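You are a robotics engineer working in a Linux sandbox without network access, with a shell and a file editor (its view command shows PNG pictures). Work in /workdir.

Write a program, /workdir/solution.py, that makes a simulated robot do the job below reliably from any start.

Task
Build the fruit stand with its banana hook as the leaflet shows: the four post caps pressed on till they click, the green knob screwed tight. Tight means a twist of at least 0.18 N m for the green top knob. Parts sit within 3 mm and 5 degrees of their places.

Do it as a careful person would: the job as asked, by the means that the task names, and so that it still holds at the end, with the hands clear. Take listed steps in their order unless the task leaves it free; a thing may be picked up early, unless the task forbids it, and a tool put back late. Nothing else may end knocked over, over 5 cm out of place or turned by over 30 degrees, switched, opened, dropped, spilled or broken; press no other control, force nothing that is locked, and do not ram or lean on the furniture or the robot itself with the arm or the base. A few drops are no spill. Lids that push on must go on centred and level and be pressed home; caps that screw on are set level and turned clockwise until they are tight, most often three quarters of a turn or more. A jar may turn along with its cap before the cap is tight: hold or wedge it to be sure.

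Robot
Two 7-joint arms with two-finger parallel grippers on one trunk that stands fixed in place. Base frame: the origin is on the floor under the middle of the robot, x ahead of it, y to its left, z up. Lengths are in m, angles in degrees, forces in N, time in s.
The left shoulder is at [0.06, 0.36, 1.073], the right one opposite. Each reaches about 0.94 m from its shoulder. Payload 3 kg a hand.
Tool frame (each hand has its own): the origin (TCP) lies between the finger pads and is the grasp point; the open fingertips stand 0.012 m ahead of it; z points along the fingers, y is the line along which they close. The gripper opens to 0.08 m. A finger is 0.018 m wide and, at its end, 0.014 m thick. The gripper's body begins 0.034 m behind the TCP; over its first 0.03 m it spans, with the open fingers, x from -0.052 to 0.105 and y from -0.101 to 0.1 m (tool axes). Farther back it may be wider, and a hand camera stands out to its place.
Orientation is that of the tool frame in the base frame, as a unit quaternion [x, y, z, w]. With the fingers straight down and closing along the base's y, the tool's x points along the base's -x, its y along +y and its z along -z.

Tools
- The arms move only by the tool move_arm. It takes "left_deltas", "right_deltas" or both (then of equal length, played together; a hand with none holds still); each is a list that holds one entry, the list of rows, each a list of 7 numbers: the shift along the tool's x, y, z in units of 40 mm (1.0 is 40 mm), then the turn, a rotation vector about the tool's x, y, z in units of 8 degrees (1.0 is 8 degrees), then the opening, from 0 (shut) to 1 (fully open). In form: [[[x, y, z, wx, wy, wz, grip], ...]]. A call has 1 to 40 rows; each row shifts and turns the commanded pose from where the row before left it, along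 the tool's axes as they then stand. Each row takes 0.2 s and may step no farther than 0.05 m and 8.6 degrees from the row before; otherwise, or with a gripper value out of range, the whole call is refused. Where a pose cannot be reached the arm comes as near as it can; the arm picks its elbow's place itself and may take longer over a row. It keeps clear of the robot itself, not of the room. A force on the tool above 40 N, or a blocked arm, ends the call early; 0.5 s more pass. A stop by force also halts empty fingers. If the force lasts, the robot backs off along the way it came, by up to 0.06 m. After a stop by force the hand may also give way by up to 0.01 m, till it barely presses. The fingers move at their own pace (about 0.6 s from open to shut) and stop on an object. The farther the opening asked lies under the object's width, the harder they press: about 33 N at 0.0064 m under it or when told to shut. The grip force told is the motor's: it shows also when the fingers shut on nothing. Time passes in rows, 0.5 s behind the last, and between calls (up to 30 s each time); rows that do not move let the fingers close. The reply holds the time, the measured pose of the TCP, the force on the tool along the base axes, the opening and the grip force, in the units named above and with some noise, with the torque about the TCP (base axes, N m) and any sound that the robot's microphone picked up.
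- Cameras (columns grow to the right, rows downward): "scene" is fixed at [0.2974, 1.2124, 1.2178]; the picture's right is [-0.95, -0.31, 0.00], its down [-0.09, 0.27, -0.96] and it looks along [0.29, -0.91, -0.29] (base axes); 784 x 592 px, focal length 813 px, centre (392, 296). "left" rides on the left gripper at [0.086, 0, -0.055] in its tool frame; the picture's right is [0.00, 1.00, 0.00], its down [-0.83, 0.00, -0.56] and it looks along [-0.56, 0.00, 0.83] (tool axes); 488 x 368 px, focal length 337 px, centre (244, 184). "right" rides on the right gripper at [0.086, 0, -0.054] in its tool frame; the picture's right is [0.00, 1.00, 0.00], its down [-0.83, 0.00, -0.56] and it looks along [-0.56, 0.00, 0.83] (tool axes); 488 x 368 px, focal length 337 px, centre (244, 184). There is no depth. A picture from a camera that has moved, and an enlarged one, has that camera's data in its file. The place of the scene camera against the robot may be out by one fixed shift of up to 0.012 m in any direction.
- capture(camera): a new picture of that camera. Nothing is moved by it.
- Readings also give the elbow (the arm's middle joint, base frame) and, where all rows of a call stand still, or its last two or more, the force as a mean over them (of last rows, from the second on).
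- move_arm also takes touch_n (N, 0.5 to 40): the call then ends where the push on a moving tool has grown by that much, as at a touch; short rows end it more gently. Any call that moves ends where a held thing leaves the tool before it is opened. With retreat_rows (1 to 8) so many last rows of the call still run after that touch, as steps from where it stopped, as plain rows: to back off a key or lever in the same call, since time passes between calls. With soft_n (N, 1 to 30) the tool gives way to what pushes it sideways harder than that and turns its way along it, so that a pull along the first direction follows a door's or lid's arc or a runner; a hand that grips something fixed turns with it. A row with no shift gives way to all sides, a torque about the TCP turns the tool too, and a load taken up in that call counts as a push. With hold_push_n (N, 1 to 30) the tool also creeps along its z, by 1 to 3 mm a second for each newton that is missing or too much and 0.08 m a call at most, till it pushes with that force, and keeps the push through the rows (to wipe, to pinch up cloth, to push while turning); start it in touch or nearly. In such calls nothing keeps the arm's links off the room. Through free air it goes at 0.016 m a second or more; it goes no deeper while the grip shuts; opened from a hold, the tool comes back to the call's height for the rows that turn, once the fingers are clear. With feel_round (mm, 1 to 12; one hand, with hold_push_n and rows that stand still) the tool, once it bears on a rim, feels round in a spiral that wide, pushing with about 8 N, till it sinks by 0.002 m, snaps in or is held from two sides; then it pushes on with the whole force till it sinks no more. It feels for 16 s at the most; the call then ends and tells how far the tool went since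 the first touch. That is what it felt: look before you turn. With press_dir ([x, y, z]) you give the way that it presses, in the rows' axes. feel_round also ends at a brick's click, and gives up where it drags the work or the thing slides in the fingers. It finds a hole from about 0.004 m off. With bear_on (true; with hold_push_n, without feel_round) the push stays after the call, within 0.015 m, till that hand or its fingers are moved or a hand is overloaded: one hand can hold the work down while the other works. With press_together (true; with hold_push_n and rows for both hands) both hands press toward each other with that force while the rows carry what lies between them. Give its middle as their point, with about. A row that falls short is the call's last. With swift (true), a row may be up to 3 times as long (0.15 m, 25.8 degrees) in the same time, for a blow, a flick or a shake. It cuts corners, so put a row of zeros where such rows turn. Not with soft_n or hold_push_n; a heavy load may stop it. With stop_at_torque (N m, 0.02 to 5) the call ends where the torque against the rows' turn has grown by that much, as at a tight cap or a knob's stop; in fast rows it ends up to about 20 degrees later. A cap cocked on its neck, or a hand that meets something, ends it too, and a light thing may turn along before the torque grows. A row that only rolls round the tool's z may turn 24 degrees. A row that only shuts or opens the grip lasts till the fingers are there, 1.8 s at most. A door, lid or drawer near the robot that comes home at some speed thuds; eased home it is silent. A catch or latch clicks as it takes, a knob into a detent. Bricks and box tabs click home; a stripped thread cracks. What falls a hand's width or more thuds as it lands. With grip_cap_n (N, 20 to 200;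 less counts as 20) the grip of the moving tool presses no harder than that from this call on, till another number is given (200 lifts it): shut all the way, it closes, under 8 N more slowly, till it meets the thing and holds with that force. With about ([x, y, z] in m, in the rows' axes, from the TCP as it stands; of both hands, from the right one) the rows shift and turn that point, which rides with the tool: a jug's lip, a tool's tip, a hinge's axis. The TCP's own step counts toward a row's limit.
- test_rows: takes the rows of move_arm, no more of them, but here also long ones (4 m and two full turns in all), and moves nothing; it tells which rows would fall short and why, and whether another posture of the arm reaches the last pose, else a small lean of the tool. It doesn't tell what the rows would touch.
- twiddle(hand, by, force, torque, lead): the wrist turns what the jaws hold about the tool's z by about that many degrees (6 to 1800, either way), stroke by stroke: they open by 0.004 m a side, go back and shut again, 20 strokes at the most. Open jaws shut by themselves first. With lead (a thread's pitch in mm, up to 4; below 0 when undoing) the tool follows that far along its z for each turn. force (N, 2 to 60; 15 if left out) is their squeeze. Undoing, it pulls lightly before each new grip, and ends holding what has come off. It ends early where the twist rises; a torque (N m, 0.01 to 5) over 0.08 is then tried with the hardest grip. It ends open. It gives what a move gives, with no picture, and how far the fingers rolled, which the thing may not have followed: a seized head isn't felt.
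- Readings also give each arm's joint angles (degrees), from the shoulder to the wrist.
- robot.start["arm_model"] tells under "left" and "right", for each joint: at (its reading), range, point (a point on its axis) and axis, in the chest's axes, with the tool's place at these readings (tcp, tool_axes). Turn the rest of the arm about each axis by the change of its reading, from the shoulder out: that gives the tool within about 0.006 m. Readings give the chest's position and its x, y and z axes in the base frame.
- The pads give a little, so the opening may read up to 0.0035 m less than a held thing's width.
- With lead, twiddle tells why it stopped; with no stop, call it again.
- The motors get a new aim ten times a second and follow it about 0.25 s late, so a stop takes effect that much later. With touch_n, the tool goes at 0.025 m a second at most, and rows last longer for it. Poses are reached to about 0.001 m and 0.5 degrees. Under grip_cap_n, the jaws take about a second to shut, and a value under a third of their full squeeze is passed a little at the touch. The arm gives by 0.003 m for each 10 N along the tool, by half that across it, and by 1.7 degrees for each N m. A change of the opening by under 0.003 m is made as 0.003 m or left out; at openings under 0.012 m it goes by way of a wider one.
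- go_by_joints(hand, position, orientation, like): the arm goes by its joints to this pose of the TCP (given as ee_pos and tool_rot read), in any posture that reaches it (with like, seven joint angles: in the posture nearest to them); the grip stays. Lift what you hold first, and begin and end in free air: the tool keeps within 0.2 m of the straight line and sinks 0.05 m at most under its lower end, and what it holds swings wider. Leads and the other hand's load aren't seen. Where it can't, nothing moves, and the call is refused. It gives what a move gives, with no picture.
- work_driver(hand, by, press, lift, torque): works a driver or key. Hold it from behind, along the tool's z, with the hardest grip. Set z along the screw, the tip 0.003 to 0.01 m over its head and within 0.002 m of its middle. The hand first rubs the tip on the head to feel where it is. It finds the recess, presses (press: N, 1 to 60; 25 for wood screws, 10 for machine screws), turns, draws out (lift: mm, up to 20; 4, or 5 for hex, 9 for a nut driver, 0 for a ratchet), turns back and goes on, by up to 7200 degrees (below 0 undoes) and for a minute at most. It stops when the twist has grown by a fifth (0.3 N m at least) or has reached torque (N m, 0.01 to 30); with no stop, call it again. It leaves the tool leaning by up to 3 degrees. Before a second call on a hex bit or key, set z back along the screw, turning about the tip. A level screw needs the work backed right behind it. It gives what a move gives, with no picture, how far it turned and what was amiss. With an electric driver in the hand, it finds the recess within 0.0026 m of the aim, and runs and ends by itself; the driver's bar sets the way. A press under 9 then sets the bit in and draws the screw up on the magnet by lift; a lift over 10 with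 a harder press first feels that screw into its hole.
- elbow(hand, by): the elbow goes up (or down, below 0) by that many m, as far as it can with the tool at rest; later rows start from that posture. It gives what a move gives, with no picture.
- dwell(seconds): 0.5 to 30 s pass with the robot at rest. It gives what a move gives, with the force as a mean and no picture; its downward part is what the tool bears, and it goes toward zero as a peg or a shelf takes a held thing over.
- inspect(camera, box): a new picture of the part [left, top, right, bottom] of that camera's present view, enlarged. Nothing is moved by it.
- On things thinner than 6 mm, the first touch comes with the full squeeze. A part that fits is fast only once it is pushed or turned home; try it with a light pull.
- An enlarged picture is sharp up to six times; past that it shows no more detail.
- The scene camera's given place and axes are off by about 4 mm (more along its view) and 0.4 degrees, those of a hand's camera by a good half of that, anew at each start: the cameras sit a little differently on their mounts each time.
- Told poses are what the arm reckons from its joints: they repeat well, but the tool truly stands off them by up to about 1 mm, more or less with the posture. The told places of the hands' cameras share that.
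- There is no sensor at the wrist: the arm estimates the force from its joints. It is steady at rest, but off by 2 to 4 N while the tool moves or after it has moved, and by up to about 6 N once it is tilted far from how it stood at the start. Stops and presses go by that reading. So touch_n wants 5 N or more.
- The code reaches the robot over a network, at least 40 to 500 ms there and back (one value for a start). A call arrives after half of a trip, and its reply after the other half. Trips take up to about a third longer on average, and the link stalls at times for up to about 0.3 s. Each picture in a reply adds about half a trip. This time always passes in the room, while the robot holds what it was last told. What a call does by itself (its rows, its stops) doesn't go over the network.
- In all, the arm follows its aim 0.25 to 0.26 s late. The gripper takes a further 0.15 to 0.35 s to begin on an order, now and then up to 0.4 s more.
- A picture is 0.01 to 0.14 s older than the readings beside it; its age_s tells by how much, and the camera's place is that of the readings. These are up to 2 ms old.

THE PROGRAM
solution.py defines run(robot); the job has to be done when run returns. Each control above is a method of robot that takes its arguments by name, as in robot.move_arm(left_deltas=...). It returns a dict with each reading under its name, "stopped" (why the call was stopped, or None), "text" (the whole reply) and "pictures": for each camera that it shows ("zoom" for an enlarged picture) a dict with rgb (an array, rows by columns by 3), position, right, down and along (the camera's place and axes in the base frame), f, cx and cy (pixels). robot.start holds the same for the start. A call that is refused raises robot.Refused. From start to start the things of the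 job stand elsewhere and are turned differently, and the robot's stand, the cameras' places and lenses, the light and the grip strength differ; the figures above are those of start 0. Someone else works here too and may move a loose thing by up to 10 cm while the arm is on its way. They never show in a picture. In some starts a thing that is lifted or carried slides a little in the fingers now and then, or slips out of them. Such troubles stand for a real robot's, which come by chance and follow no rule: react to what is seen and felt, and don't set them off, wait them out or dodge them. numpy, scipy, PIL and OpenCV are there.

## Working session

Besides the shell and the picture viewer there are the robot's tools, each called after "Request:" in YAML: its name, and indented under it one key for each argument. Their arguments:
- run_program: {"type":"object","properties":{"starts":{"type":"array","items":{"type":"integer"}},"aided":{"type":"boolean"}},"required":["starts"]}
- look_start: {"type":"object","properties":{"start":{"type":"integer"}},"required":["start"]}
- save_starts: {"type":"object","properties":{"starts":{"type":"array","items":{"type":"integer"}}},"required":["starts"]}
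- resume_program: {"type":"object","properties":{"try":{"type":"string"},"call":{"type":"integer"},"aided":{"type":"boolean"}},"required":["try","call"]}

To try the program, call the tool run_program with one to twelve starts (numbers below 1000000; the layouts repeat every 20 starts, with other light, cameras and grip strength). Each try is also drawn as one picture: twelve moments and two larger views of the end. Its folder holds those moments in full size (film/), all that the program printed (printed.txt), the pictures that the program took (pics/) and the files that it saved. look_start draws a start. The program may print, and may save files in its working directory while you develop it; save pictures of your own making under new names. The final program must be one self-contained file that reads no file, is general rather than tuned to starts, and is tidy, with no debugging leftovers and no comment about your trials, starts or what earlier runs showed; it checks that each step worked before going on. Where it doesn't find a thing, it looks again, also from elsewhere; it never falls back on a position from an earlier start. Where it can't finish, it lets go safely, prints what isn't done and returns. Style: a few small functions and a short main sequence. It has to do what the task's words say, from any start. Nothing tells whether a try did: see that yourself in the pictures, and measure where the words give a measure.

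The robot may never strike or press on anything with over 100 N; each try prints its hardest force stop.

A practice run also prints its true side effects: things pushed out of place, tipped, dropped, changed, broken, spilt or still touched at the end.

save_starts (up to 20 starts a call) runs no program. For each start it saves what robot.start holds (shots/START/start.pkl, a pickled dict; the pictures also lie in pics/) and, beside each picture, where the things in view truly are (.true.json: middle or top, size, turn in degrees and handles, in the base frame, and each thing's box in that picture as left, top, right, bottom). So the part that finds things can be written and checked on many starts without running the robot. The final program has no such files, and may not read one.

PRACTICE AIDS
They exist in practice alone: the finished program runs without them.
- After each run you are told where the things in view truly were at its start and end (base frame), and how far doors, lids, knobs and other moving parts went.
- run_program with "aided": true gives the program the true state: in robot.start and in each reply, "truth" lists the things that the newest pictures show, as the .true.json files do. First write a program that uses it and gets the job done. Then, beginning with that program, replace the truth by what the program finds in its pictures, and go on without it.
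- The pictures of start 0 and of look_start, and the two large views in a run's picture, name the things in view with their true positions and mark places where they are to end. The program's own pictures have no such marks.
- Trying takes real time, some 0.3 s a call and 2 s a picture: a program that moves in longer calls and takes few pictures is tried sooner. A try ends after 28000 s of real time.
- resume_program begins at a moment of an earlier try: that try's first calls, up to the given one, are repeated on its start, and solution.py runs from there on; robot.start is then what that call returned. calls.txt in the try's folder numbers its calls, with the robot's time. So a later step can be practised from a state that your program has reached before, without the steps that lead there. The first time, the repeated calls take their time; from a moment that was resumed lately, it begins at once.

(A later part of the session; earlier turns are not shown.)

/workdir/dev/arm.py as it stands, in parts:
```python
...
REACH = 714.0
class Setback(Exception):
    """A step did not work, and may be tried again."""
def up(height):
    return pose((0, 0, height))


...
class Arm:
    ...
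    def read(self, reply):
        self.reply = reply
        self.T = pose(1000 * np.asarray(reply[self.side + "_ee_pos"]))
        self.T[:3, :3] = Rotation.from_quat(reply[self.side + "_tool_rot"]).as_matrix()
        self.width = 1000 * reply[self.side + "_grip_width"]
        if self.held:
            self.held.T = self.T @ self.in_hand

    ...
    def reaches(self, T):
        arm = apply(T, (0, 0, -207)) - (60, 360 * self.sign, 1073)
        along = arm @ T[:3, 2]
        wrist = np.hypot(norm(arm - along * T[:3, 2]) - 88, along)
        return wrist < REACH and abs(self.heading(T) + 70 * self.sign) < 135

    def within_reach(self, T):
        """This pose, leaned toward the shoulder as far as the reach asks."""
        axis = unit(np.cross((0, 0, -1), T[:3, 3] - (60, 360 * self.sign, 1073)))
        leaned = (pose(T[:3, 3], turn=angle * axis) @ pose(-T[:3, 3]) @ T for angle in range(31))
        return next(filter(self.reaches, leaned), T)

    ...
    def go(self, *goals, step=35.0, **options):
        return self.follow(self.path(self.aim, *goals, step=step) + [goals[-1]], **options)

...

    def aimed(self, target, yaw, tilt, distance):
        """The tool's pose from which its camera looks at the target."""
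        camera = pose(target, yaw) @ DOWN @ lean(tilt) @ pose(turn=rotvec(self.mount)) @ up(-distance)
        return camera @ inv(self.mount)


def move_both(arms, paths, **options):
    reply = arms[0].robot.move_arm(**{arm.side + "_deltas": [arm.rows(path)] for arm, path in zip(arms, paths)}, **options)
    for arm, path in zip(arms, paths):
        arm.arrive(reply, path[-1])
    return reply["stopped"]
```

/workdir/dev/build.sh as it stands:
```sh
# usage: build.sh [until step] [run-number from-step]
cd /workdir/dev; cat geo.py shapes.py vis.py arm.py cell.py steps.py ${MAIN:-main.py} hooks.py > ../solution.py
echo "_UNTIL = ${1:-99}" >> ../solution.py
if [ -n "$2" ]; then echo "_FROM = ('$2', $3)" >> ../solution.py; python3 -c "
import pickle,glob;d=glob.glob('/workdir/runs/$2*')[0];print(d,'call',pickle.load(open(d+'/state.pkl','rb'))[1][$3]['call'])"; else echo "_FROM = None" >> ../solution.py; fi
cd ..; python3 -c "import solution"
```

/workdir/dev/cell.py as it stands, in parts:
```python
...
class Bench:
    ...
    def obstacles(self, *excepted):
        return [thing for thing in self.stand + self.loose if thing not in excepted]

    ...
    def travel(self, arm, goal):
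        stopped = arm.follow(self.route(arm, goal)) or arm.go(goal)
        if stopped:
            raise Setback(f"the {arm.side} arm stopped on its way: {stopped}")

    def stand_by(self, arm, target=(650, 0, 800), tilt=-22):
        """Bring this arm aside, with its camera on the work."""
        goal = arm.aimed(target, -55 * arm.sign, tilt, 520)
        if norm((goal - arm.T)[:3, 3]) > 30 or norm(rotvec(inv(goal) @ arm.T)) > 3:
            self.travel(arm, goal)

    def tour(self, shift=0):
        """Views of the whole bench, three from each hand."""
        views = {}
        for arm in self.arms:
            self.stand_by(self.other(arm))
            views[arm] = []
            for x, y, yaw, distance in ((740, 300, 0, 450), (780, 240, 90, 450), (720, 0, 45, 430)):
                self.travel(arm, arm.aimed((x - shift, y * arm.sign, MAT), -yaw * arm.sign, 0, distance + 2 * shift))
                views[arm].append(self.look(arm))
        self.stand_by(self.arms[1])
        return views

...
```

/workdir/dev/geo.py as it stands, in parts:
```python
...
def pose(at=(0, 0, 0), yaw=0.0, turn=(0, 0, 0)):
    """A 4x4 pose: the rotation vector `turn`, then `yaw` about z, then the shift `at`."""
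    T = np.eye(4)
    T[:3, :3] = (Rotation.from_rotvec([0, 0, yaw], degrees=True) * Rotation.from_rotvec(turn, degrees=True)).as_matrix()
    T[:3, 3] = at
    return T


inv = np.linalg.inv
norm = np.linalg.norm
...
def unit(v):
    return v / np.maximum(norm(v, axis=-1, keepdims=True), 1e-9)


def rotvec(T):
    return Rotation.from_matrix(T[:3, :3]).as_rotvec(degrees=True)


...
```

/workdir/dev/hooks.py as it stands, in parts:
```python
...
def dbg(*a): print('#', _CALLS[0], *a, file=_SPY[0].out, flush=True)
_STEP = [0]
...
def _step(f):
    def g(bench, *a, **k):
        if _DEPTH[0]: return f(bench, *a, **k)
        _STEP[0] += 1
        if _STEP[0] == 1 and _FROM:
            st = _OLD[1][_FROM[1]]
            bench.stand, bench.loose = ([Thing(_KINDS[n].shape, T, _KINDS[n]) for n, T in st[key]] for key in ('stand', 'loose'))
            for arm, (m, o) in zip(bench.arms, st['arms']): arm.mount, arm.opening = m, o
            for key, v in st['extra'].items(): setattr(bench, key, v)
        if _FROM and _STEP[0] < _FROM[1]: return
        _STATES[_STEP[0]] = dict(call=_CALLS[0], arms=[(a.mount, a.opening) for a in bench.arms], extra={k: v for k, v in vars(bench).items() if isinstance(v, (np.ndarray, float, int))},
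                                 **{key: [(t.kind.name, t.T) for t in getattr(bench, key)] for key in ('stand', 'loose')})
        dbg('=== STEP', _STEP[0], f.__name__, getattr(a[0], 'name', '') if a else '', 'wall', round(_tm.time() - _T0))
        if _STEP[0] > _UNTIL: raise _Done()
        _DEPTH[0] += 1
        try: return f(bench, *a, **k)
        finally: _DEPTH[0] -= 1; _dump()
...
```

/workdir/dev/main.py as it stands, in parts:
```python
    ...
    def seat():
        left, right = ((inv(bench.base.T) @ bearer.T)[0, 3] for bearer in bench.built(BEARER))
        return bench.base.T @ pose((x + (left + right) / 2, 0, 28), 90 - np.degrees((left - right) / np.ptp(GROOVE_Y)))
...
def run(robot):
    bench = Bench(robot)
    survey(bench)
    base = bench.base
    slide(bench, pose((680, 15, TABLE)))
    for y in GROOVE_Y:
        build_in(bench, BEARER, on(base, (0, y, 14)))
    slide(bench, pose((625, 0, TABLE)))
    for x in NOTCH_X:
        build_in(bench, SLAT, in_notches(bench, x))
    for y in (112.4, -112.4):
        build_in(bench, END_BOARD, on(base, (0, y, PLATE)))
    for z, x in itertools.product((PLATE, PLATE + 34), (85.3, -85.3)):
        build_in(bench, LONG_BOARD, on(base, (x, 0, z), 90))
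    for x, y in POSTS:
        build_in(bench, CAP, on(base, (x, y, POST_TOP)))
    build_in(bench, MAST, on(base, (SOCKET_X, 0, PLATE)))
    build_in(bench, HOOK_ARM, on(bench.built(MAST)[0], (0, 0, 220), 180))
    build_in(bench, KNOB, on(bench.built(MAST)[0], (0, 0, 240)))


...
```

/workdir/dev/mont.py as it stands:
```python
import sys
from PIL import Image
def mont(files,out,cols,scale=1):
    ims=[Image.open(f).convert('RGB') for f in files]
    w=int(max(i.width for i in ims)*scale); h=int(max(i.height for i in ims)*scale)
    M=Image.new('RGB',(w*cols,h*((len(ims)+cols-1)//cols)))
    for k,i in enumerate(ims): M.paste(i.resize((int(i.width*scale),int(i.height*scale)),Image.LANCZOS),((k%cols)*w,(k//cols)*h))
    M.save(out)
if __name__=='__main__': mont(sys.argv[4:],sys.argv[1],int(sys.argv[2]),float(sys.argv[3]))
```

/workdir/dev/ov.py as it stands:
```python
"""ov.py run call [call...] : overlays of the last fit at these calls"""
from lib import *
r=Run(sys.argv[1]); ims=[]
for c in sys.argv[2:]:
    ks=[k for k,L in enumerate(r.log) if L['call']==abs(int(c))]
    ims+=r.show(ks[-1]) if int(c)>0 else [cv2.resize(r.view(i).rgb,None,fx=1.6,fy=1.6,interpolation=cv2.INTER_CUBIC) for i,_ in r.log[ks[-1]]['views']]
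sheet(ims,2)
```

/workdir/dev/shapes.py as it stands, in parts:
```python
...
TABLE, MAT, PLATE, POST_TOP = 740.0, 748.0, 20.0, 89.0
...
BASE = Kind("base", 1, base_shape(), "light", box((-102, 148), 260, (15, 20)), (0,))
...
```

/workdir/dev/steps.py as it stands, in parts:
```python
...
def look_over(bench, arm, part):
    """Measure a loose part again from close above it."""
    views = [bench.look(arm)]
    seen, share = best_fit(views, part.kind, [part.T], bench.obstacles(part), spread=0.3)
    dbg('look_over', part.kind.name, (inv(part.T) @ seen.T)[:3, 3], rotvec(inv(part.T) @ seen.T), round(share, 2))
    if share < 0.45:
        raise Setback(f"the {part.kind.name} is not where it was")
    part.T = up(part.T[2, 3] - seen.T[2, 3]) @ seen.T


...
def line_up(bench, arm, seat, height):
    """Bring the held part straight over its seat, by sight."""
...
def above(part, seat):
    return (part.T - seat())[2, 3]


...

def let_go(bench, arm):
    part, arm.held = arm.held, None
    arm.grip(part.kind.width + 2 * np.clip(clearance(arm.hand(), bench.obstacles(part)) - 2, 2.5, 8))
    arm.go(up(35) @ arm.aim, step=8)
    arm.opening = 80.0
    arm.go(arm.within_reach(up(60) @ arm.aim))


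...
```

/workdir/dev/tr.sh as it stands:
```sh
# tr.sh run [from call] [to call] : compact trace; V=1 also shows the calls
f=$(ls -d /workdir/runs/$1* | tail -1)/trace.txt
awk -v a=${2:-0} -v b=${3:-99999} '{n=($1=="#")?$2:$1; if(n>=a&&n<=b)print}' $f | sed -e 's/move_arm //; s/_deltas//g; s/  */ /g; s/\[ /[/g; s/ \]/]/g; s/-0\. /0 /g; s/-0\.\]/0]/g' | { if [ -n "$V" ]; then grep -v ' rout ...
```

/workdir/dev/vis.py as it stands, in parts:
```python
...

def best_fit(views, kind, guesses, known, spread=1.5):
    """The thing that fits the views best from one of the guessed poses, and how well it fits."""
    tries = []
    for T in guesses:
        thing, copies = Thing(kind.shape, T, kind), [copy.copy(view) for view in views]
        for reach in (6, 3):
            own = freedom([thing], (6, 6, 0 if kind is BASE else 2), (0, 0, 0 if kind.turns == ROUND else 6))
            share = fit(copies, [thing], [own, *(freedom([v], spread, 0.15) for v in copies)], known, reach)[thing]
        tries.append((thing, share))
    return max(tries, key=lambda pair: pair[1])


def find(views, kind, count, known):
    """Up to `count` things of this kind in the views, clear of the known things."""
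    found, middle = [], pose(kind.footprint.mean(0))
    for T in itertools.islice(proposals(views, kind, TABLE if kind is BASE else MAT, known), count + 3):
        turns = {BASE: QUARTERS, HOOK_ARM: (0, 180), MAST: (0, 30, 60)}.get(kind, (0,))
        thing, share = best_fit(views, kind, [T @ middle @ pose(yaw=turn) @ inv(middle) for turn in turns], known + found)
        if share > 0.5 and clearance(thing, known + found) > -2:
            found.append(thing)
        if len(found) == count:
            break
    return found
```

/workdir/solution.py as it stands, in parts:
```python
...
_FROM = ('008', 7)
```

View /workdir/pics/m.png

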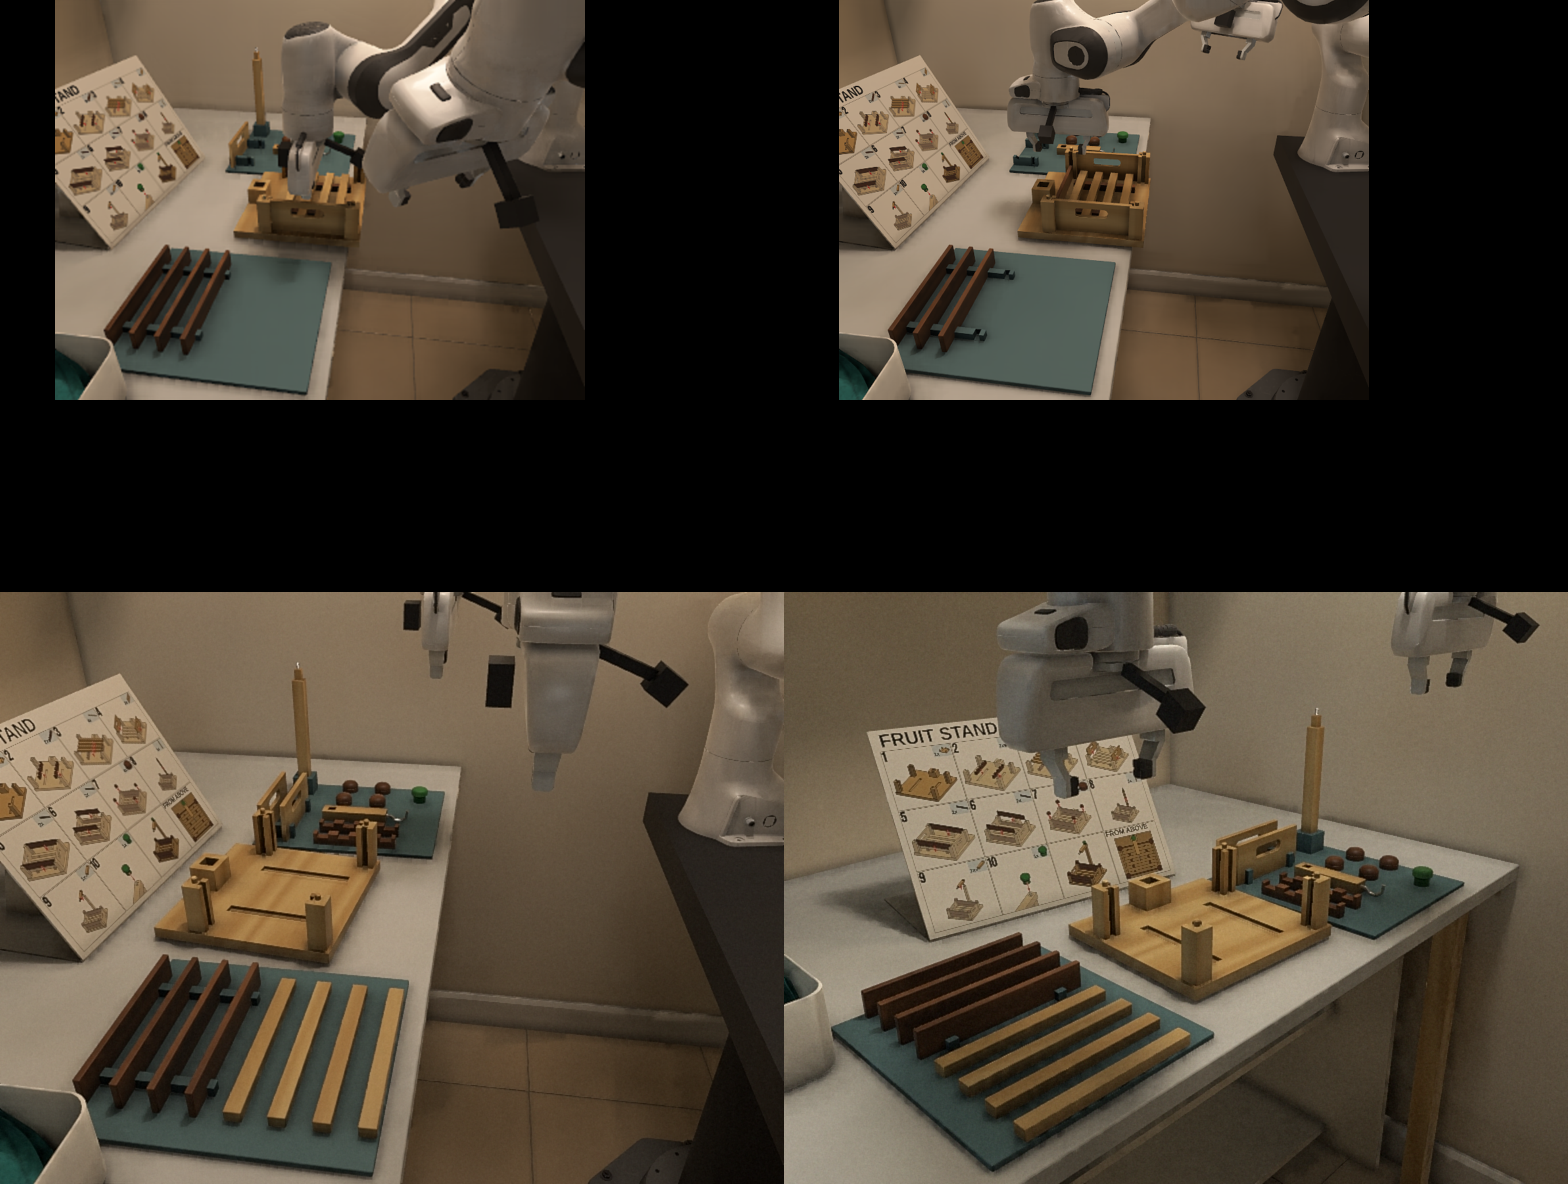

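```bash
cd /workdir; sh dev/tr.sh 009 | grep "look_over"; V=1 sh dev/tr.sh 009 247 256 | grep -v "^#"; cd dev; python3 - <<'EOF'
s=open('cell.py').read()
a=s.index("    def stand_by"); b=s.index("    def tour")
s=s[:a]+'''    def stand_by(self, arm, target=(650, 0, 800)):
        """Bring this arm aside, with its camera on the work."""
        goal = arm.aimed((460, 400 * arm.sign, 1110), target)
        if norm((goal - arm.T)[:3, 3]) > 10 or norm(rotvec(inv(goal) @ arm.T)) > 4:
            self.travel(arm, goal)

'''+s[b:]
s=s.replace('''            for x, y, yaw, distance in ((740, 300, 0, 450), (780, 240, 90, 450), (720, 0, 45, 430)):
                self.travel(arm, arm.aimed((x - shift, y * arm.sign, MAT), -yaw * arm.sign, 0, distance + 2 * shift))
''','''            for eye, target in (((490, 300), (740, 300)), ((780, 490), (780, 240)), ((550, 170), (720, 0))):
                eye, target = (np.multiply(point, (1, arm.sign)) - (shift, 0) for point in (eye, target))
                self.travel(arm, arm.within_reach(arm.aimed((*eye, 1120 + shift), (*target, MAT))))
''')
open('cell.py','w').write(s)
s=open('arm.py').read()
a=s.index("    def aimed"); b=s.index("def move_both")
s=s[:a]+'''    def aimed(self, eye, target):
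        """The tool's pose that puts its camera at the eye, looking at the target."""
        along = unit(np.subtract(target, eye))
        right = unit(np.cross((0, 0, 1), along))
        camera = pose(eye)
        camera[:3, :3] = np.transpose([right, np.cross(along, right), along])
        return camera @ inv(self.mount)


'''+s[b:]
s=s.replace("return wrist < REACH and","return 290 < wrist < REACH and")
open('arm.py','w').write(s)
EOF
python3 fake.py 0 13; sh build.sh 22 009 13
```

```text
# 182 look_over slat [-0.48 0.36 -0.81] [0 0 0.01] 0.97
# 204 look_over slat [-0.56 0.1 -0.24] [0 0 0.11] 0.97
# 226 look_over slat [-0.35 0.09 -0.72] [0 0 0.11] 0.97
# 248 look_over end board [-1.82 -0.05 1.2] [0 0. 0.1] 0.96
# 270 look_over end board [-6.03 1.15 4.46] [0 0. -0.24] 0.93
# 292 look_over long board [0.83 0.12 0.64] [0. 0 0.43] 0.97
247 right {'right': 5} [0.8248, -0.2357, 0.9098] F [-1.0, -1.0, 1.3] w 0.08 
249 right {'right': 6} [0.8245, -0.2362, 0.8448] F [0.2, -1.6, 0.4] w 0.0261 
250 right {'right': 9, 'touch_n': 10} [0.8249, -0.2369, 0.8095] F [-0.8, -0.7, 1.1] w 0.0261 
251 right {'right': 1} [0.8248, -0.2369, 0.8097] F [-0.9, -0.6, 1.3] w 0.0075 
252 right {'right': 7} [0.8248, -0.2368, 0.8547] F [-0.5, 0.3, -1.2] w 0.0075 
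253 right {'right': 16} [0.626, 0.1134, 0.9312] F [-1.6, -0.6, -1.0] w 0.0072 
254 right {'right': 2} [0.6258, 0.1136, 0.9059] F [-0.1, -2.0, 0.2] w 0.0072 
   route right [594.7 -97.4 925. ] 90 room 20.699999999999932 18
plan end board right [ 880. -232.  748.] hold [-15.   0.  63.] [ 0. -8.  0.] cant [8. 0. 0.] heads 92.0 0.0 cost 46.1
13 calls 317 rows 2025 cpu 10
/workdir/runs/009_start19 call 314
```

```bash
cd /workdir/dev; python3 - <<'EOF'
s=open('vis.py').read()
s=s.replace("def best_fit(views, kind, guesses, known, spread=1.5):","def best_fit(views, kind, guesses, known, spread=1.5, rise=0.0):").replace("(6, 6, 0 if kind is BASE else 2)","(6, 6, rise)")
s=s.replace("for turn in turns], known + found)","for turn in turns], known + found,\n                                rise=0 if kind is BASE else 2)")
open('vis.py','w').write(s)
s=open('steps.py').read()
s=s.replace("    part.T = up(part.T[2, 3] - seen.T[2, 3]) @ seen.T\n","    part.T = seen.T\n").replace("bench.obstacles(part), spread=0.3)","bench.obstacles(part), spread=0.5)")
s=s.replace("def let_go",'''def press_on(bench, arm, seat):
    """Set the held cap on its peg and press it till it clicks."""
    part, depth = arm.held, arm.held.kind.depth
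    for _ in range(3):
        line_up(bench, arm, seat, depth + 4)
        start, end = (up(z) @ seat() @ inv(arm.in_hand) for z in (depth + 4, -1))
        arm.go(end, step=1, touch_n=8)
        dbg('press_on touch', round(above(part, seat), 2), arm.reply['stopped'])
        for k in range(4):
            arm.go(up(-2) @ arm.aim, step=1)
            dbg('press_on more', round(above(part, seat), 2), arm.reply[arm.side + '_wrist_force'], {k: v for k, v in arm.reply.items() if not k.startswith(('left', 'right', 'chest', 'text', 'pict'))})
            if 'click' in arm.reply['text']: break
        arm.go(up(1) @ end, step=2)
        if above(part, seat) < 2:
            return
        arm.go(start, step=5)
    raise Setback(f"the {part.kind.name} does not go on")


def let_go''')
open('steps.py','w').write(s)
s=open('main.py').read()
s=s.replace("(x, y, POST_TOP)))","(x, y, POST_TOP)), press_on)")
open('main.py','w').write(s)
EOF
sh build.sh 21 009 13
```

```text
/workdir/runs/009_start19 call 314
```

Request:
resume_program:
  try: "009_start19"
  call: 314

```text
start 19: the program crashed; ended at 571 s after 49 calls; force stops 0; side effects: fc side2 is still touched; picture: runs/010_start19/film.png
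truly, at the start (base frame, m): bamboo base with posts middle [0.788, 0.02, 0.788], turned -96.0 degrees; long dark board middle [0.867, 0.325, 0.765], turned -90.0 degrees; floor slat middle [0.713, 0.325, 0.755], turned -90.0 degrees; long dark board middle [0.829, 0.325, 0.765], turned -90.0 degrees; floor slat middle [0.669, 0.325, 0.755], turned -90.0 degrees; long dark board middle [0.791, 0.325, 0.765], turned -90.0 degrees; floor slat middle [0.625, 0.325, 0.755], turned -90.0 degrees; long dark board middle [0.753, 0.325, 0.765], turned -90.0 degrees; floor slat middle [0.581, 0.325, 0.755], turned -90.0 degrees; end board with hand slot middle [0.865, -0.235, 0.782], turned -90.0 degrees; notched bearer middle [0.705, -0.165, 0.758], turned -90.0 degrees; end board with hand slot middle [0.825, -0.235, 0.782], turned -90.0 degrees; notched bearer middle [0.705, -0.21, 0.758], turned -90.0 degrees; mast middle [0.845, -0.385, 0.873], turned -90.0 degrees; banana hook arm middle [0.703, -0.265, 0.76], turned -90.0 degrees; green top knob middle [0.615, -0.365, 0.761], turned -90.0 degrees
truly, at the end (base frame, m): bamboo base with posts middle [0.564, -0.003, 0.786], turned -67.0 degrees; long dark board middle [0.867, 0.325, 0.765], turned -90.0 degrees; floor slat middle [0.495, -0.034, 0.768], turned -67.0 degrees; long dark board middle [0.829, 0.325, 0.765], turned -90.0 degrees; floor slat middle [0.528, -0.019, 0.77], turned -67.0 degrees; long dark board middle [0.542, -0.002, 0.851], turned -91.0 degrees; floor slat middle [0.56, -0.005, 0.772], turned -67.0 degrees; long dark board middle [0.622, 0.02, 0.778], turned -67.0 degrees; floor slat middle [0.593, 0.008, 0.774], turned -67.0 degrees; end board with hand slot middle [0.864, -0.236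, 0.782], turned -90.0 degrees; notched bearer middle [0.568, -0.067, 0.762], turned -67.0 degrees; end board with hand slot middle [0.493, 0.091, 0.836], turned -155.0 degrees; notched bearer middle [0.52, 0.043, 0.759], turned -67.0 degrees; mast middle [0.846, -0.386, 0.873], turned -89.0 degrees; banana hook arm middle [0.702, -0.267, 0.76], turned -90.0 degrees; dark post cap middle [0.693, -0.337, 0.758], turned -90.0 degrees
Traceback (most recent call last):
  File "solution.py", line 1019, in run
    try: _run(spy)
         ~~~~^^^^^
  File "solution.py", line 925, in run
    build_in(bench, LONG_BOARD, on(base, (x, 0, z), 90))
    ~~~~~~~~^^^^^^^^^^^^^^^^^^^^^^^^^^^^^^^^^^^^^^^^^^^^
  File "solution.py", line 998, in g
    try: return f(bench, *a, **k)
                ~^^^^^^^^^^^^^^^^
  File "solution.py", line 850, in build_in
    fasten(bench, arm, seat)
    ~~~~~~^^^^^^^^^^^^^^^^^^
  File "solution.py", line 813, in set_in
    raise Setback(f"the {part.kind.name} does not go in")
<run_path>.Setback: the long board does not go in
```

```bash
cd /workdir; V=1 sh dev/tr.sh 010 0 332; ls runs/010*; sed -n '175,180p;312,318p' runs/009*/calls.txt;  sed -n '175,180p;312,318p' runs/010*/calls.txt
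```

```text
# 314 === STEP 13 build_in long board wall 164
# 314 plan long board left [790.87 325.9 748.32] hold [0. 0. 35.] [0. 0 180.] cant [0. 0. 0.] heads -90.0 -90.0 cost 21.5
315 right {'right': 14} [0.483, -0.3029, 1.0829] F [0.4, -0.7, 1.1] w 0.08 
316 right {'right': 2} [0.4832, -0.303, 1.0821] F [0.6, -0.6, 1.1] w 0.08 
317 left {'left': 11} [0.79, 0.3264, 0.9177] F [-1.1, -0.1, 1.4] w 0.08 
# 317 lag [0.5 -0.87 -0.7] [0 -0.16 0.05]
318 left {'left': 2} [0.7902, 0.3262, 0.8834] F [-1.7, -0.7, 0.3] w 0.08 
# 319 look_over long board [0.37 0.34 0.] [0 0 0.14] 0.97
320 left {'left': 6} [0.7901, 0.3273, 0.8189] F [-1.6, -1.1, 1.3] w 0.0278 
# 320 lag [1.04 -0.43 -0.58] [0. 0 0.04]
321 left {'left': 9, 'touch_n': 10} [0.7906, 0.3271, 0.7836] F [-1.6, -0.4, 1.4] w 0.0278 
322 left {'left': 1} [0.7906, 0.3271, 0.7837] F [-1.4, -0.3, 1.4] w 0.007 
323 left {'left': 7} [0.7903, 0.3264, 0.8281] F [-1.3, -1.2, -0.5] w 0.007 
324 left {'left': 16} [0.5404, 0.0018, 0.9036] F [-1.0, -0.5, 0.7] w 0.007 
325 left {'left': 2} [0.5409, 0.0016, 0.879] F [-1.8, 0.0, 0.4] w 0.007 
# 327 measure long board part [2.25 0.48 -2.53] [0 -1.54 -0.07] base [-0.28 -1.62 0] [-0.59] share 0.95 0.28
328 left {'left': 4} [0.5411, -0.0006, 0.8704] F [-0.5, -0.3, 0.4] w 0.007 
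# 330 measure long board part [1.71 0.03 0.31] [0 0.04 -0.1] base [0.55 0.48 0] [0.15] share 0.95 0.28
# 330 lined [1.48 -0.14 73.15] [0.31 -0.21 -0.08] 1.52 aim 1.7
331 left {'left': 2} [0.5412, -0.002, 0.8704] F [-1.1, -0.1, 0.6] w 0.007 
calls.txt
film
film.png
log.pkl
pics
printed.txt
solution.py
state.pkl
trace.txt
175 277.4 s move_arm
176 277.6 s capture
177 278.1 s inspect
178 280.1 s move_arm
179 281.2 s move_arm
180 284.2 s move_arm
312 505.2 s move_arm
313 505.5 s capture
314 505.9 s inspect
315 509.9 s move_arm
175 277.4 s move_arm
176 277.6 s capture
177 278.1 s inspect
178 280.1 s move_arm
179 281.2 s move_arm
180 284.2 s move_arm
312 496.5 s move_arm
313 496.8 s capture
314 497.2 s inspect
315 501.5 s move_arm
316 502.6 s move_arm
317 505.6 s move_arm
318 506.8 s move_arm
```

View /workdir/runs/010_start19/film.png

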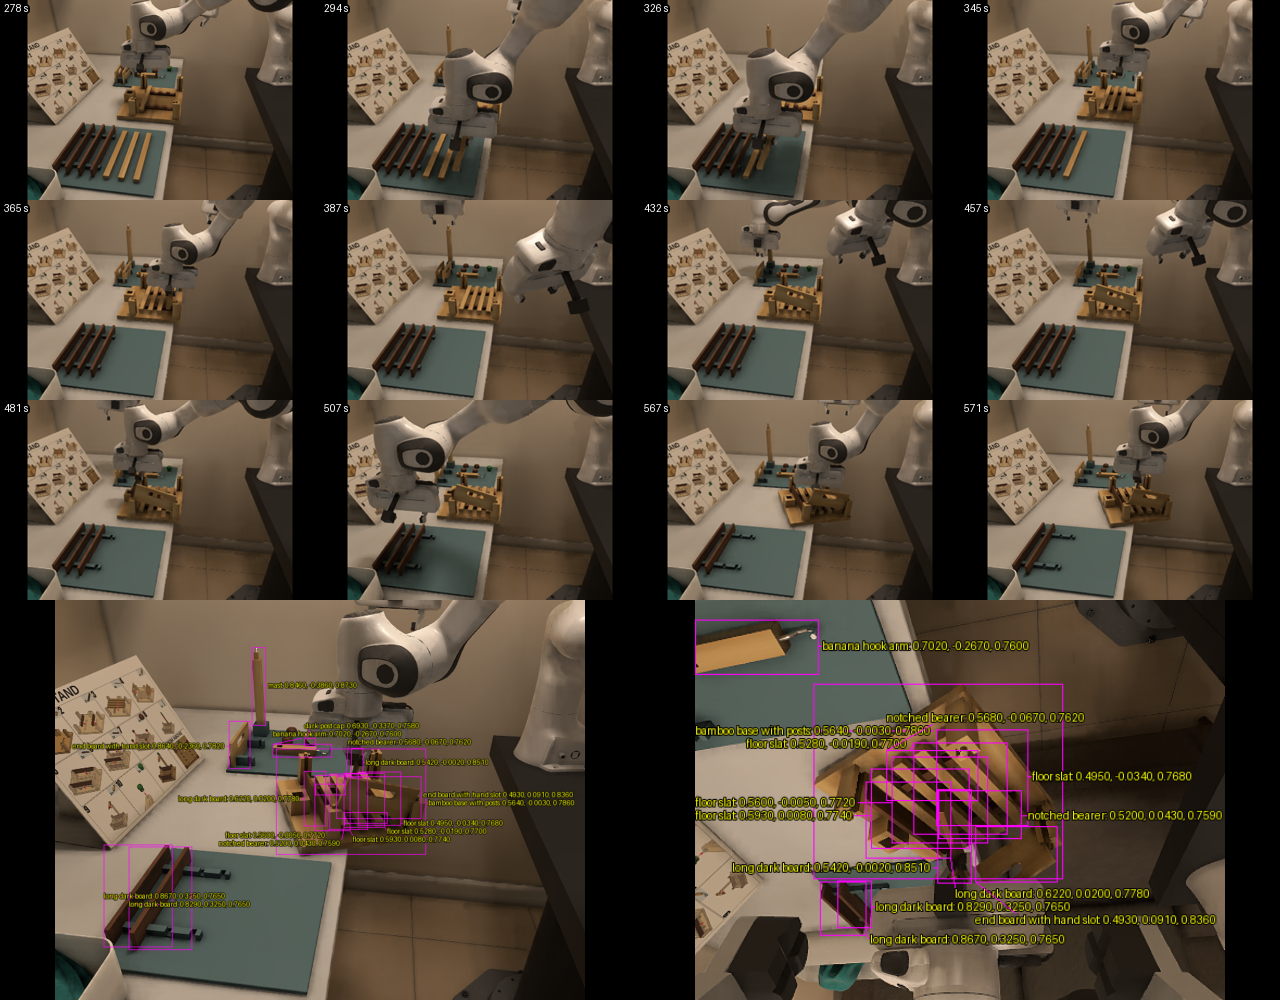

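```bash
cd /workdir; V=1 W=150 sh dev/tr.sh 010 338 370 | grep -v "lined\|lag"; python3 dev/mont.py pics/m.png 2 1.3 $(ls runs/010*/film/* | tail -4)
```

```text
# 338 measure long board part [-1.11 0.01 1.13] [0. -0.59 0.01] base [0.43 0.93 0] [-0.2] share 0.94 0.28
339 left {'left': 2} [0.5409, 0.0021, 0.8687] F [-1.5, -1.3, -0.1] w 0.007 
# 341 measure long board part [0.84 0.05 0.63] [0 -0.13 -0.06] base [0.47 -0.5 0] [0.43] share 0.94 0.27
342 left {'left': 2} [0.5414, -0.0003, 0.8682] F [-1.0, -0.1, 0.6] w 0.007 
# 344 measure long board part [0.5 0.07 -0.95] [0 0.35 -0.02] base [0.42 -0.59 0] [-0.25] share 0.94 0.26
345 left {'left': 2} [0.5417, -0.0013, 0.8692] F [-1.2, 0.5, 0.5] w 0.007 
# 347 measure long board part [0.48 0.01 -0.4] [0. -0.18 -0.01] base [0.15 -0.53 0] [-0.13] share 0.94 0.25
348 left {'left': 23, 'touch_n': 10} [0.5428, -0.0031, 0.8138] F [-2.2, -0.4, 2.5] w 0.007 stopped in row 21 (left hand): the force on the tool change
# 348 set_in long board above 16.95 stopped in row 21 (left hand): the force on the tool changed by as much as was asked; the commanded pose now lies 
349 left {'left': 13} [0.5421, -0.0023, 0.8703] F [-1.5, -0.3, -0.1] w 0.007 
350 left {'left': 2} [0.5421, -0.0022, 0.87] F [-1.4, -0.3, 0.0] w 0.007 
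# 352 measure long board part [-0.23 -0.09 0.36] [0. -0.34 0.03] base [-0.19 -0.06 0] [0.3] share 0.94 0.25
353 left {'left': 2} [0.5421, -0.0022, 0.8692] F [-1.5, 0.3, 0.2] w 0.007 
# 355 measure long board part [-0.14 0.03 -0.47] [0 0.04 -0.03] base [-0.43 0.11 0] [-0.27] share 0.94 0.26
356 left {'left': 2} [0.5422, -0.0021, 0.8692] F [-1.6, 0.5, 0.4] w 0.007 
# 358 measure long board part [-0.3 0.17 0.96] [0. -0.24 0.02] base [0.71 0.11 0] [-0.31] share 0.94 0.28
359 left {'left': 2} [0.5431, -0.0011, 0.8691] F [-1.6, -0.4, 0.1] w 0.007 
# 361 measure long board part [0.15 -0.02 -0.73] [0 0.12 -0.02] base [0.17 -0.3 0] [-0.28] share 0.94 0.28
362 left {'left': 23, 'touch_n': 10} [0.5434, -0.0023, 0.8135] F [-0.9, -0.3, 1.0] w 0.007 stopped in row 21 (left hand): the force on the tool change
# 362 set_in long board above 16.77 stopped in row 21 (left hand): the force on the tool changed by as much as was asked; the commanded pose now lies 
363 left {'left': 13} [0.5426, 0.0001, 0.8698] F [-1.2, -0.7, -1.0] w 0.007 
```

View /workdir/pics/m.png

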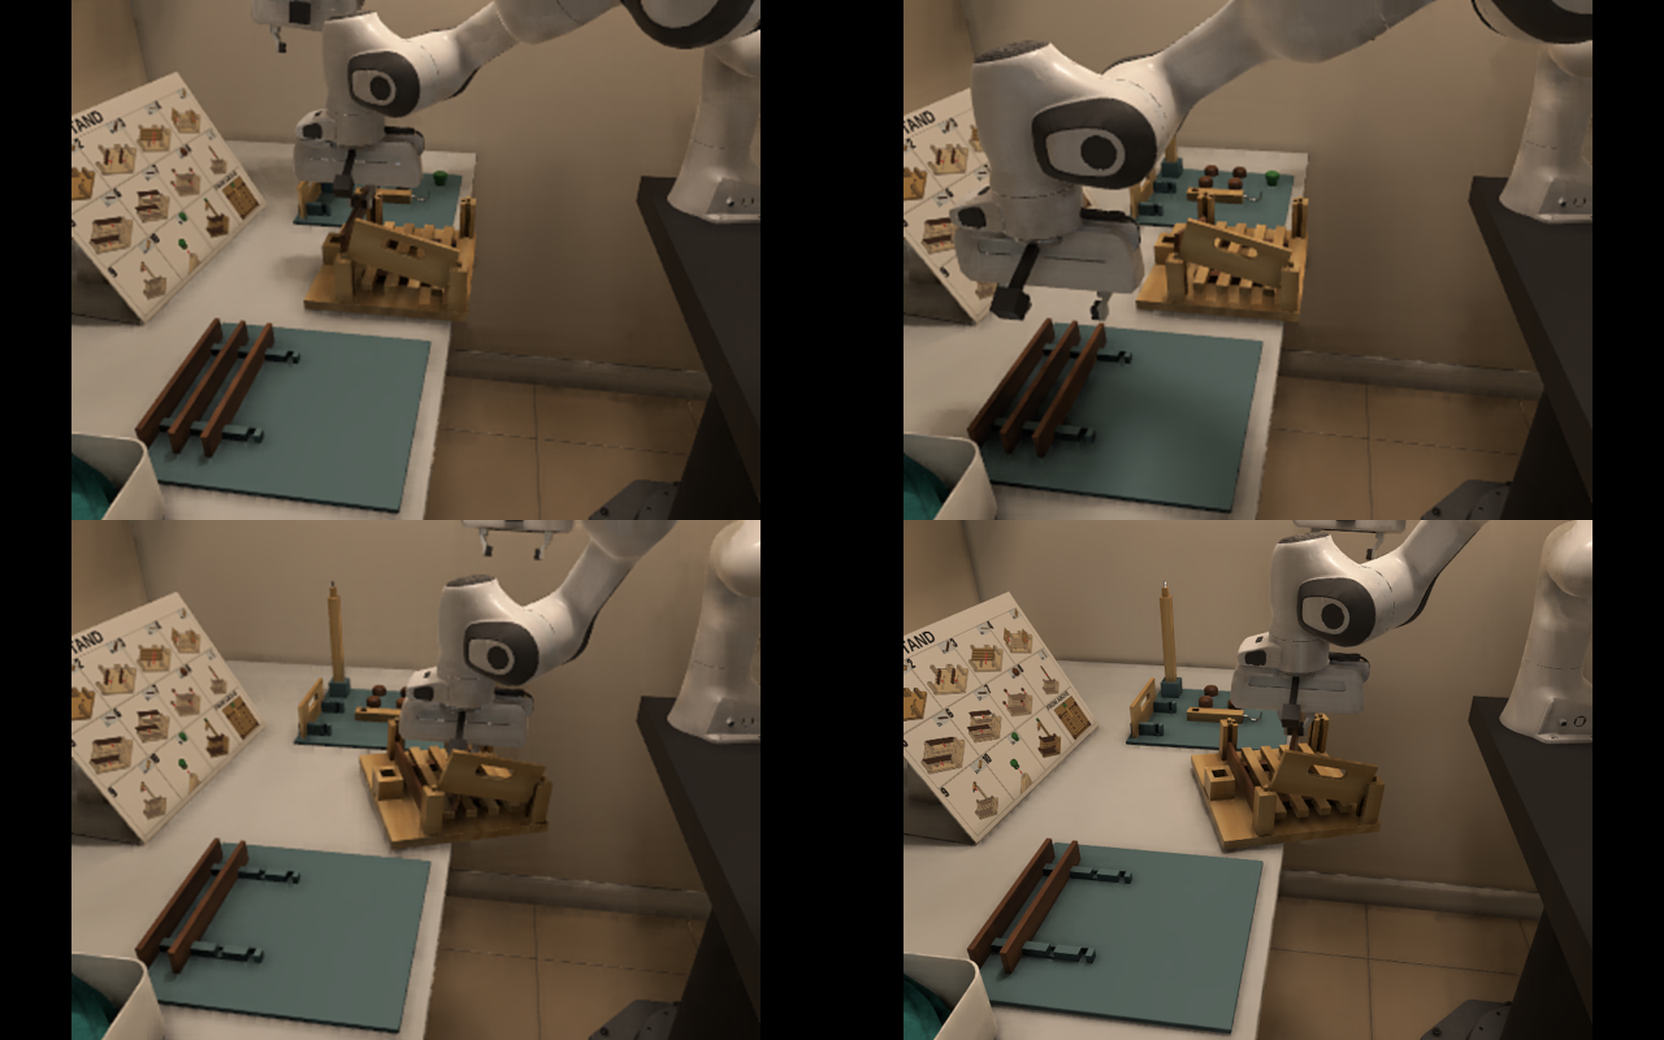

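```bash
cd /workdir/dev
python3 - <<'EOF'
s=open('hooks.py').read()
s=s.replace("        if _FROM and _STEP[0] < _FROM[1]: return\n","        if _FROM and _STEP[0] < _FROM[1]: return\n        if _STEP[0] in _SKIP: return\n")
open('hooks.py','w').write(s)
s=open('build.sh').read()
s=s.replace('''echo "_UNTIL''','''echo "_SKIP = [${SKIP}]" >> ../solution.py\necho "_UNTIL''')
open('build.sh','w').write(s)
EOF
SKIP="2,3,4,*range(6,16),17,18" sh build.sh 21
```

```text
(no output)
```

Request:
run_program:
  starts: [0]

```text
start 0: the program ran to its end; ended at 228 s after 147 calls; force stops 0; side effects: none; picture: runs/011_start0/film.png
truly, at the start (base frame, m): bamboo base with posts middle [0.701, 0.02, 0.788], turned -87.0 degrees; long dark board middle [0.867, 0.325, 0.765], turned -90.0 degrees; floor slat middle [0.713, 0.325, 0.755], turned -90.0 degrees; long dark board middle [0.829, 0.325, 0.765], turned -90.0 degrees; floor slat middle [0.669, 0.325, 0.755], turned -90.0 degrees; long dark board middle [0.791, 0.325, 0.765], turned -90.0 degrees; floor slat middle [0.625, 0.325, 0.755], turned -90.0 degrees; long dark board middle [0.753, 0.325, 0.765], turned -90.0 degrees; floor slat middle [0.581, 0.325, 0.755], turned -90.0 degrees; end board with hand slot middle [0.876, -0.227, 0.782], turned -89.0 degrees; notched bearer middle [0.714, -0.161, 0.758], turned -89.0 degrees; end board with hand slot middle [0.836, -0.228, 0.782], turned -89.0 degrees; notched bearer middle [0.715, -0.206, 0.758], turned -89.0 degrees; mast middle [0.86, -0.377, 0.873], turned -89.0 degrees; banana hook arm middle [0.714, -0.261, 0.76], turned -89.0 degrees; green top knob middle [0.629, -0.363, 0.761], turned -89.0 degrees
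truly, at the end (base frame, m): bamboo base with posts middle [0.648, 0.001, 0.788], turned -90.0 degrees; long dark board middle [0.867, 0.325, 0.765], turned -90.0 degrees; floor slat middle [0.713, 0.325, 0.755], turned -90.0 degrees; long dark board middle [0.829, 0.325, 0.765], turned -90.0 degrees; floor slat middle [0.669, 0.325, 0.755], turned -90.0 degrees; long dark board middle [0.791, 0.325, 0.765], turned -90.0 degrees; floor slat middle [0.625, 0.325, 0.755], turned -90.0 degrees; long dark board middle [0.753, 0.325, 0.765], turned -90.0 degrees; floor slat middle [0.581, 0.325, 0.755], turned -90.0 degrees; end board with hand slot middle [0.876, -0.227, 0.782], turned -89.0 degrees; notched bearer middle [0.714, -0.161, 0.758], turned -89.0 degrees; end board with hand slot middle [0.836, -0.228, 0.782], turned -89.0 degrees; notched bearer middle [0.715, -0.206, 0.758], turned -89.0 degrees; mast middle [0.748, 0.001, 0.886], turned 0.0 degrees; banana hook arm middle [0.682, 0.001, 0.987], turned -90.0 degrees; green top knob middle [0.629, -0.363, 0.761], turned -89.0 degrees
cap [ 0.13 -0.27  0.11] [-0.22  0.1   0.02]
cap [ 0.14 -0.03  0.16] [ 0.16 -0.07  0.34]
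mast [-0.05  0.1   0.71] [-0.05  0.01 -0.61]
hook arm [-1.96  0.5  -0.2 ] [-0.44  0.79  0.08]
```

```bash
cd /workdir; W=260 sh dev/tr.sh 011 | grep -v "look_over\|see_stand"
```

```text
# 0 === STEP 1 survey wall 0
# 24 === STEP 5 slide wall 26
# 43 === STEP 16 build_in cap wall 49
# 43 plan cap right [706.36 -331.73 747.52] hold [0. 0. 15.5] [6.28 -6.28 89.84] cant [0. 0. 0.] heads 60.0 90.0 cost 13.6
# 56 measure cap part [0.78 0. 0.86] [0. 0. 0] base [-0.04 -0.4 0.] [-0.06] share 0.96 0.92
# 59 measure cap part [0.16 -0.07 -0.18] [0. 0. -0.01] base [0.32 -0.11 0.] [0.] share 0.94 0.94
# 59 lined [-0.09 0.34 11.28] [0.11 -0.17 0.01] 0.35 aim 0.17
# 60 press_on touch 1.18 None
# 61 press_on more 1.08 [-0.8, -1.5, 8.4] {'stopped': None, 't': 107.8}
62 right {'right': 3} [0.7101, 0.1126, 0.8437] F [-5.1, -4.7, 10.5] w 0.0306 heard: snap
# 62 press_on more -0.12 [-5.1, -4.7, 10.5] {'stopped': None, 't': 109.0, 'heard': 'snap'}
# 63 press_on more -0.12 [-6.8, -6.0, 13.5] {'stopped': None, 't': 110.2}
# 64 press_on more -0.12 [-8.3, -7.2, 16.6] {'stopped': None, 't': 111.4}
# 70 measure cap part [-0.04 -0.16 0.33] [0. 0.1 -0.03] base [-0.15 0.31 0] [-0.03] share 0.92 0.92
# 70 placed cap [0.13 -0.27 0.11] [-0.22 0.1 0.02]
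# 70 === STEP 19 build_in cap wall 75
# 70 plan cap right [707.94 -396.74 747.24] hold [0. 0. 14.5] [0. 0 90.] cant [0. 0. 0.] heads 60.0 90.0 cost 11.7
# 83 measure cap part [0.53 -0.53 0.85] [0. 0. 0.] base [0.05 0.77 0.] [0.08] share 0.94 0.81
# 86 measure cap part [0.2 0.07 -0.39] [0. 0. 0] base [0.01 0.28 0.] [0.01] share 0.93 0.82
# 86 lined [-0.18 -0.13 12.06] [-0.08 0.08 0.22] 0.31 aim 0.23
# 87 press_on touch 0.96 None
# 88 press_on more 0.86 [-3.1, 1.3, 6.1] {'stopped': None, 't': 147.1}
89 right {'right': 3} [0.54, -0.1109, 0.8427] F [-5.3, -0.5, 9.3] w 0.0306 heard: snap
# 89 press_on more -0.34 [-5.3, -0.5, 9.3] {'stopped': None, 't': 148.3, 'heard': 'snap'}
# 90 press_on more -0.34 [-8.5, -1.7, 14.2] {'stopped': None, 't': 149.5}
# 91 press_on more -0.44 [-10.3, -2.5, 19.3] {'stopped': None, 't': 150.7}
# 97 measure cap part [-0.02 0.13 0.6] [0. 0.09 0.07] base [0.01 -0.08 0] [-0.05] share 0.93 0.87
# 97 placed cap [0.14 -0.03 0.16] [0.16 -0.07 0.34]
# 97 === STEP 20 build_in mast wall 105
# 97 plan mast right [860.23 -378. 748.21] hold [0. 0. 235.] [6.28 -6.28 89.84] cant [0. 0. 0.] heads -1.0 90.0 cost 11.5
# 110 measure mast part [-0.99 0.07 -0.84] [0.12 0.38 0.06] base [-0.42 -1.24 0] [0.] share 0.83 0.94
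# 113 measure mast part [0.23 -0.06 -0.2] [-0.05 -0.02 0.06] base [0.23 -0.53 0.] [0.1] share 0.85 0.93
# 113 lined [-0.2 -0.23 39.76] [-0.23 0.11 0.18] 0.86 aim 0.52
# 114 set_in mast above 0.66 None
# 119 measure mast part [0.35 0.5 0.06] [0.18 -0.1 -0.88] base [0.1 0.17 0] [-0.09] share 0.79 0.92
# 119 placed mast [-0.05 0.1 0.71] [-0.05 0.01 -0.61]
# 119 === STEP 21 build_in hook arm wall 127
# 119 plan hook arm right [777.46 -259.73 747.35] hold [35. 0. 18.88] [0. 15. 0.] cant [0. 0. 0.] heads 181.0 180.0 cost 15.4
# 132 measure hook arm part [-0.22 -0.56 1.82] [0.04 -0.03 0.16] base [-1.22 -0.06 0] [-0.02] share 0.91 0.9
# 135 measure hook arm part [0.15 -0.15 -0.38] [0. -0.13 0.01] base [-0.03 0.21 0.] [0.02] share 0.91 0.88
# 135 lined [0.81 0.62 22.53] [0. -0.09 0.43] 1.59 aim 1.09
# 138 measure hook arm part [-0.12 -0.07 0.17] [0. 0.15 0.01] base [0.02 0.33 0] [-0.05] share 0.91 0.86
# 138 lined [1.21 -0.12 23.73] [-0.15 0.45 -0.69] 1.99 aim 1.19
# 141 measure hook arm part [0.09 -0.01 0.18] [0. -0.11 0.01] base [0.17 -0.13 0] [0.05] share 0.91 0.89
# 141 lined [0.43 -0.26 23.25] [-0.07 -0.09 0.39] 0.68 aim 0.78
# 142 set_in hook arm above 0.82 None
# 147 measure hook arm part [-1.12 0.21 -1.12] [0. 0.86 -0.22] base [-0.32 -0.17 0] [-0.1] share 0.24 0.88
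# 147 placed hook arm [-1.96 0.5 -0.2] [-0.44 0.79 0.08]
# 147 === STEP 22 build_in knob wall 155
```

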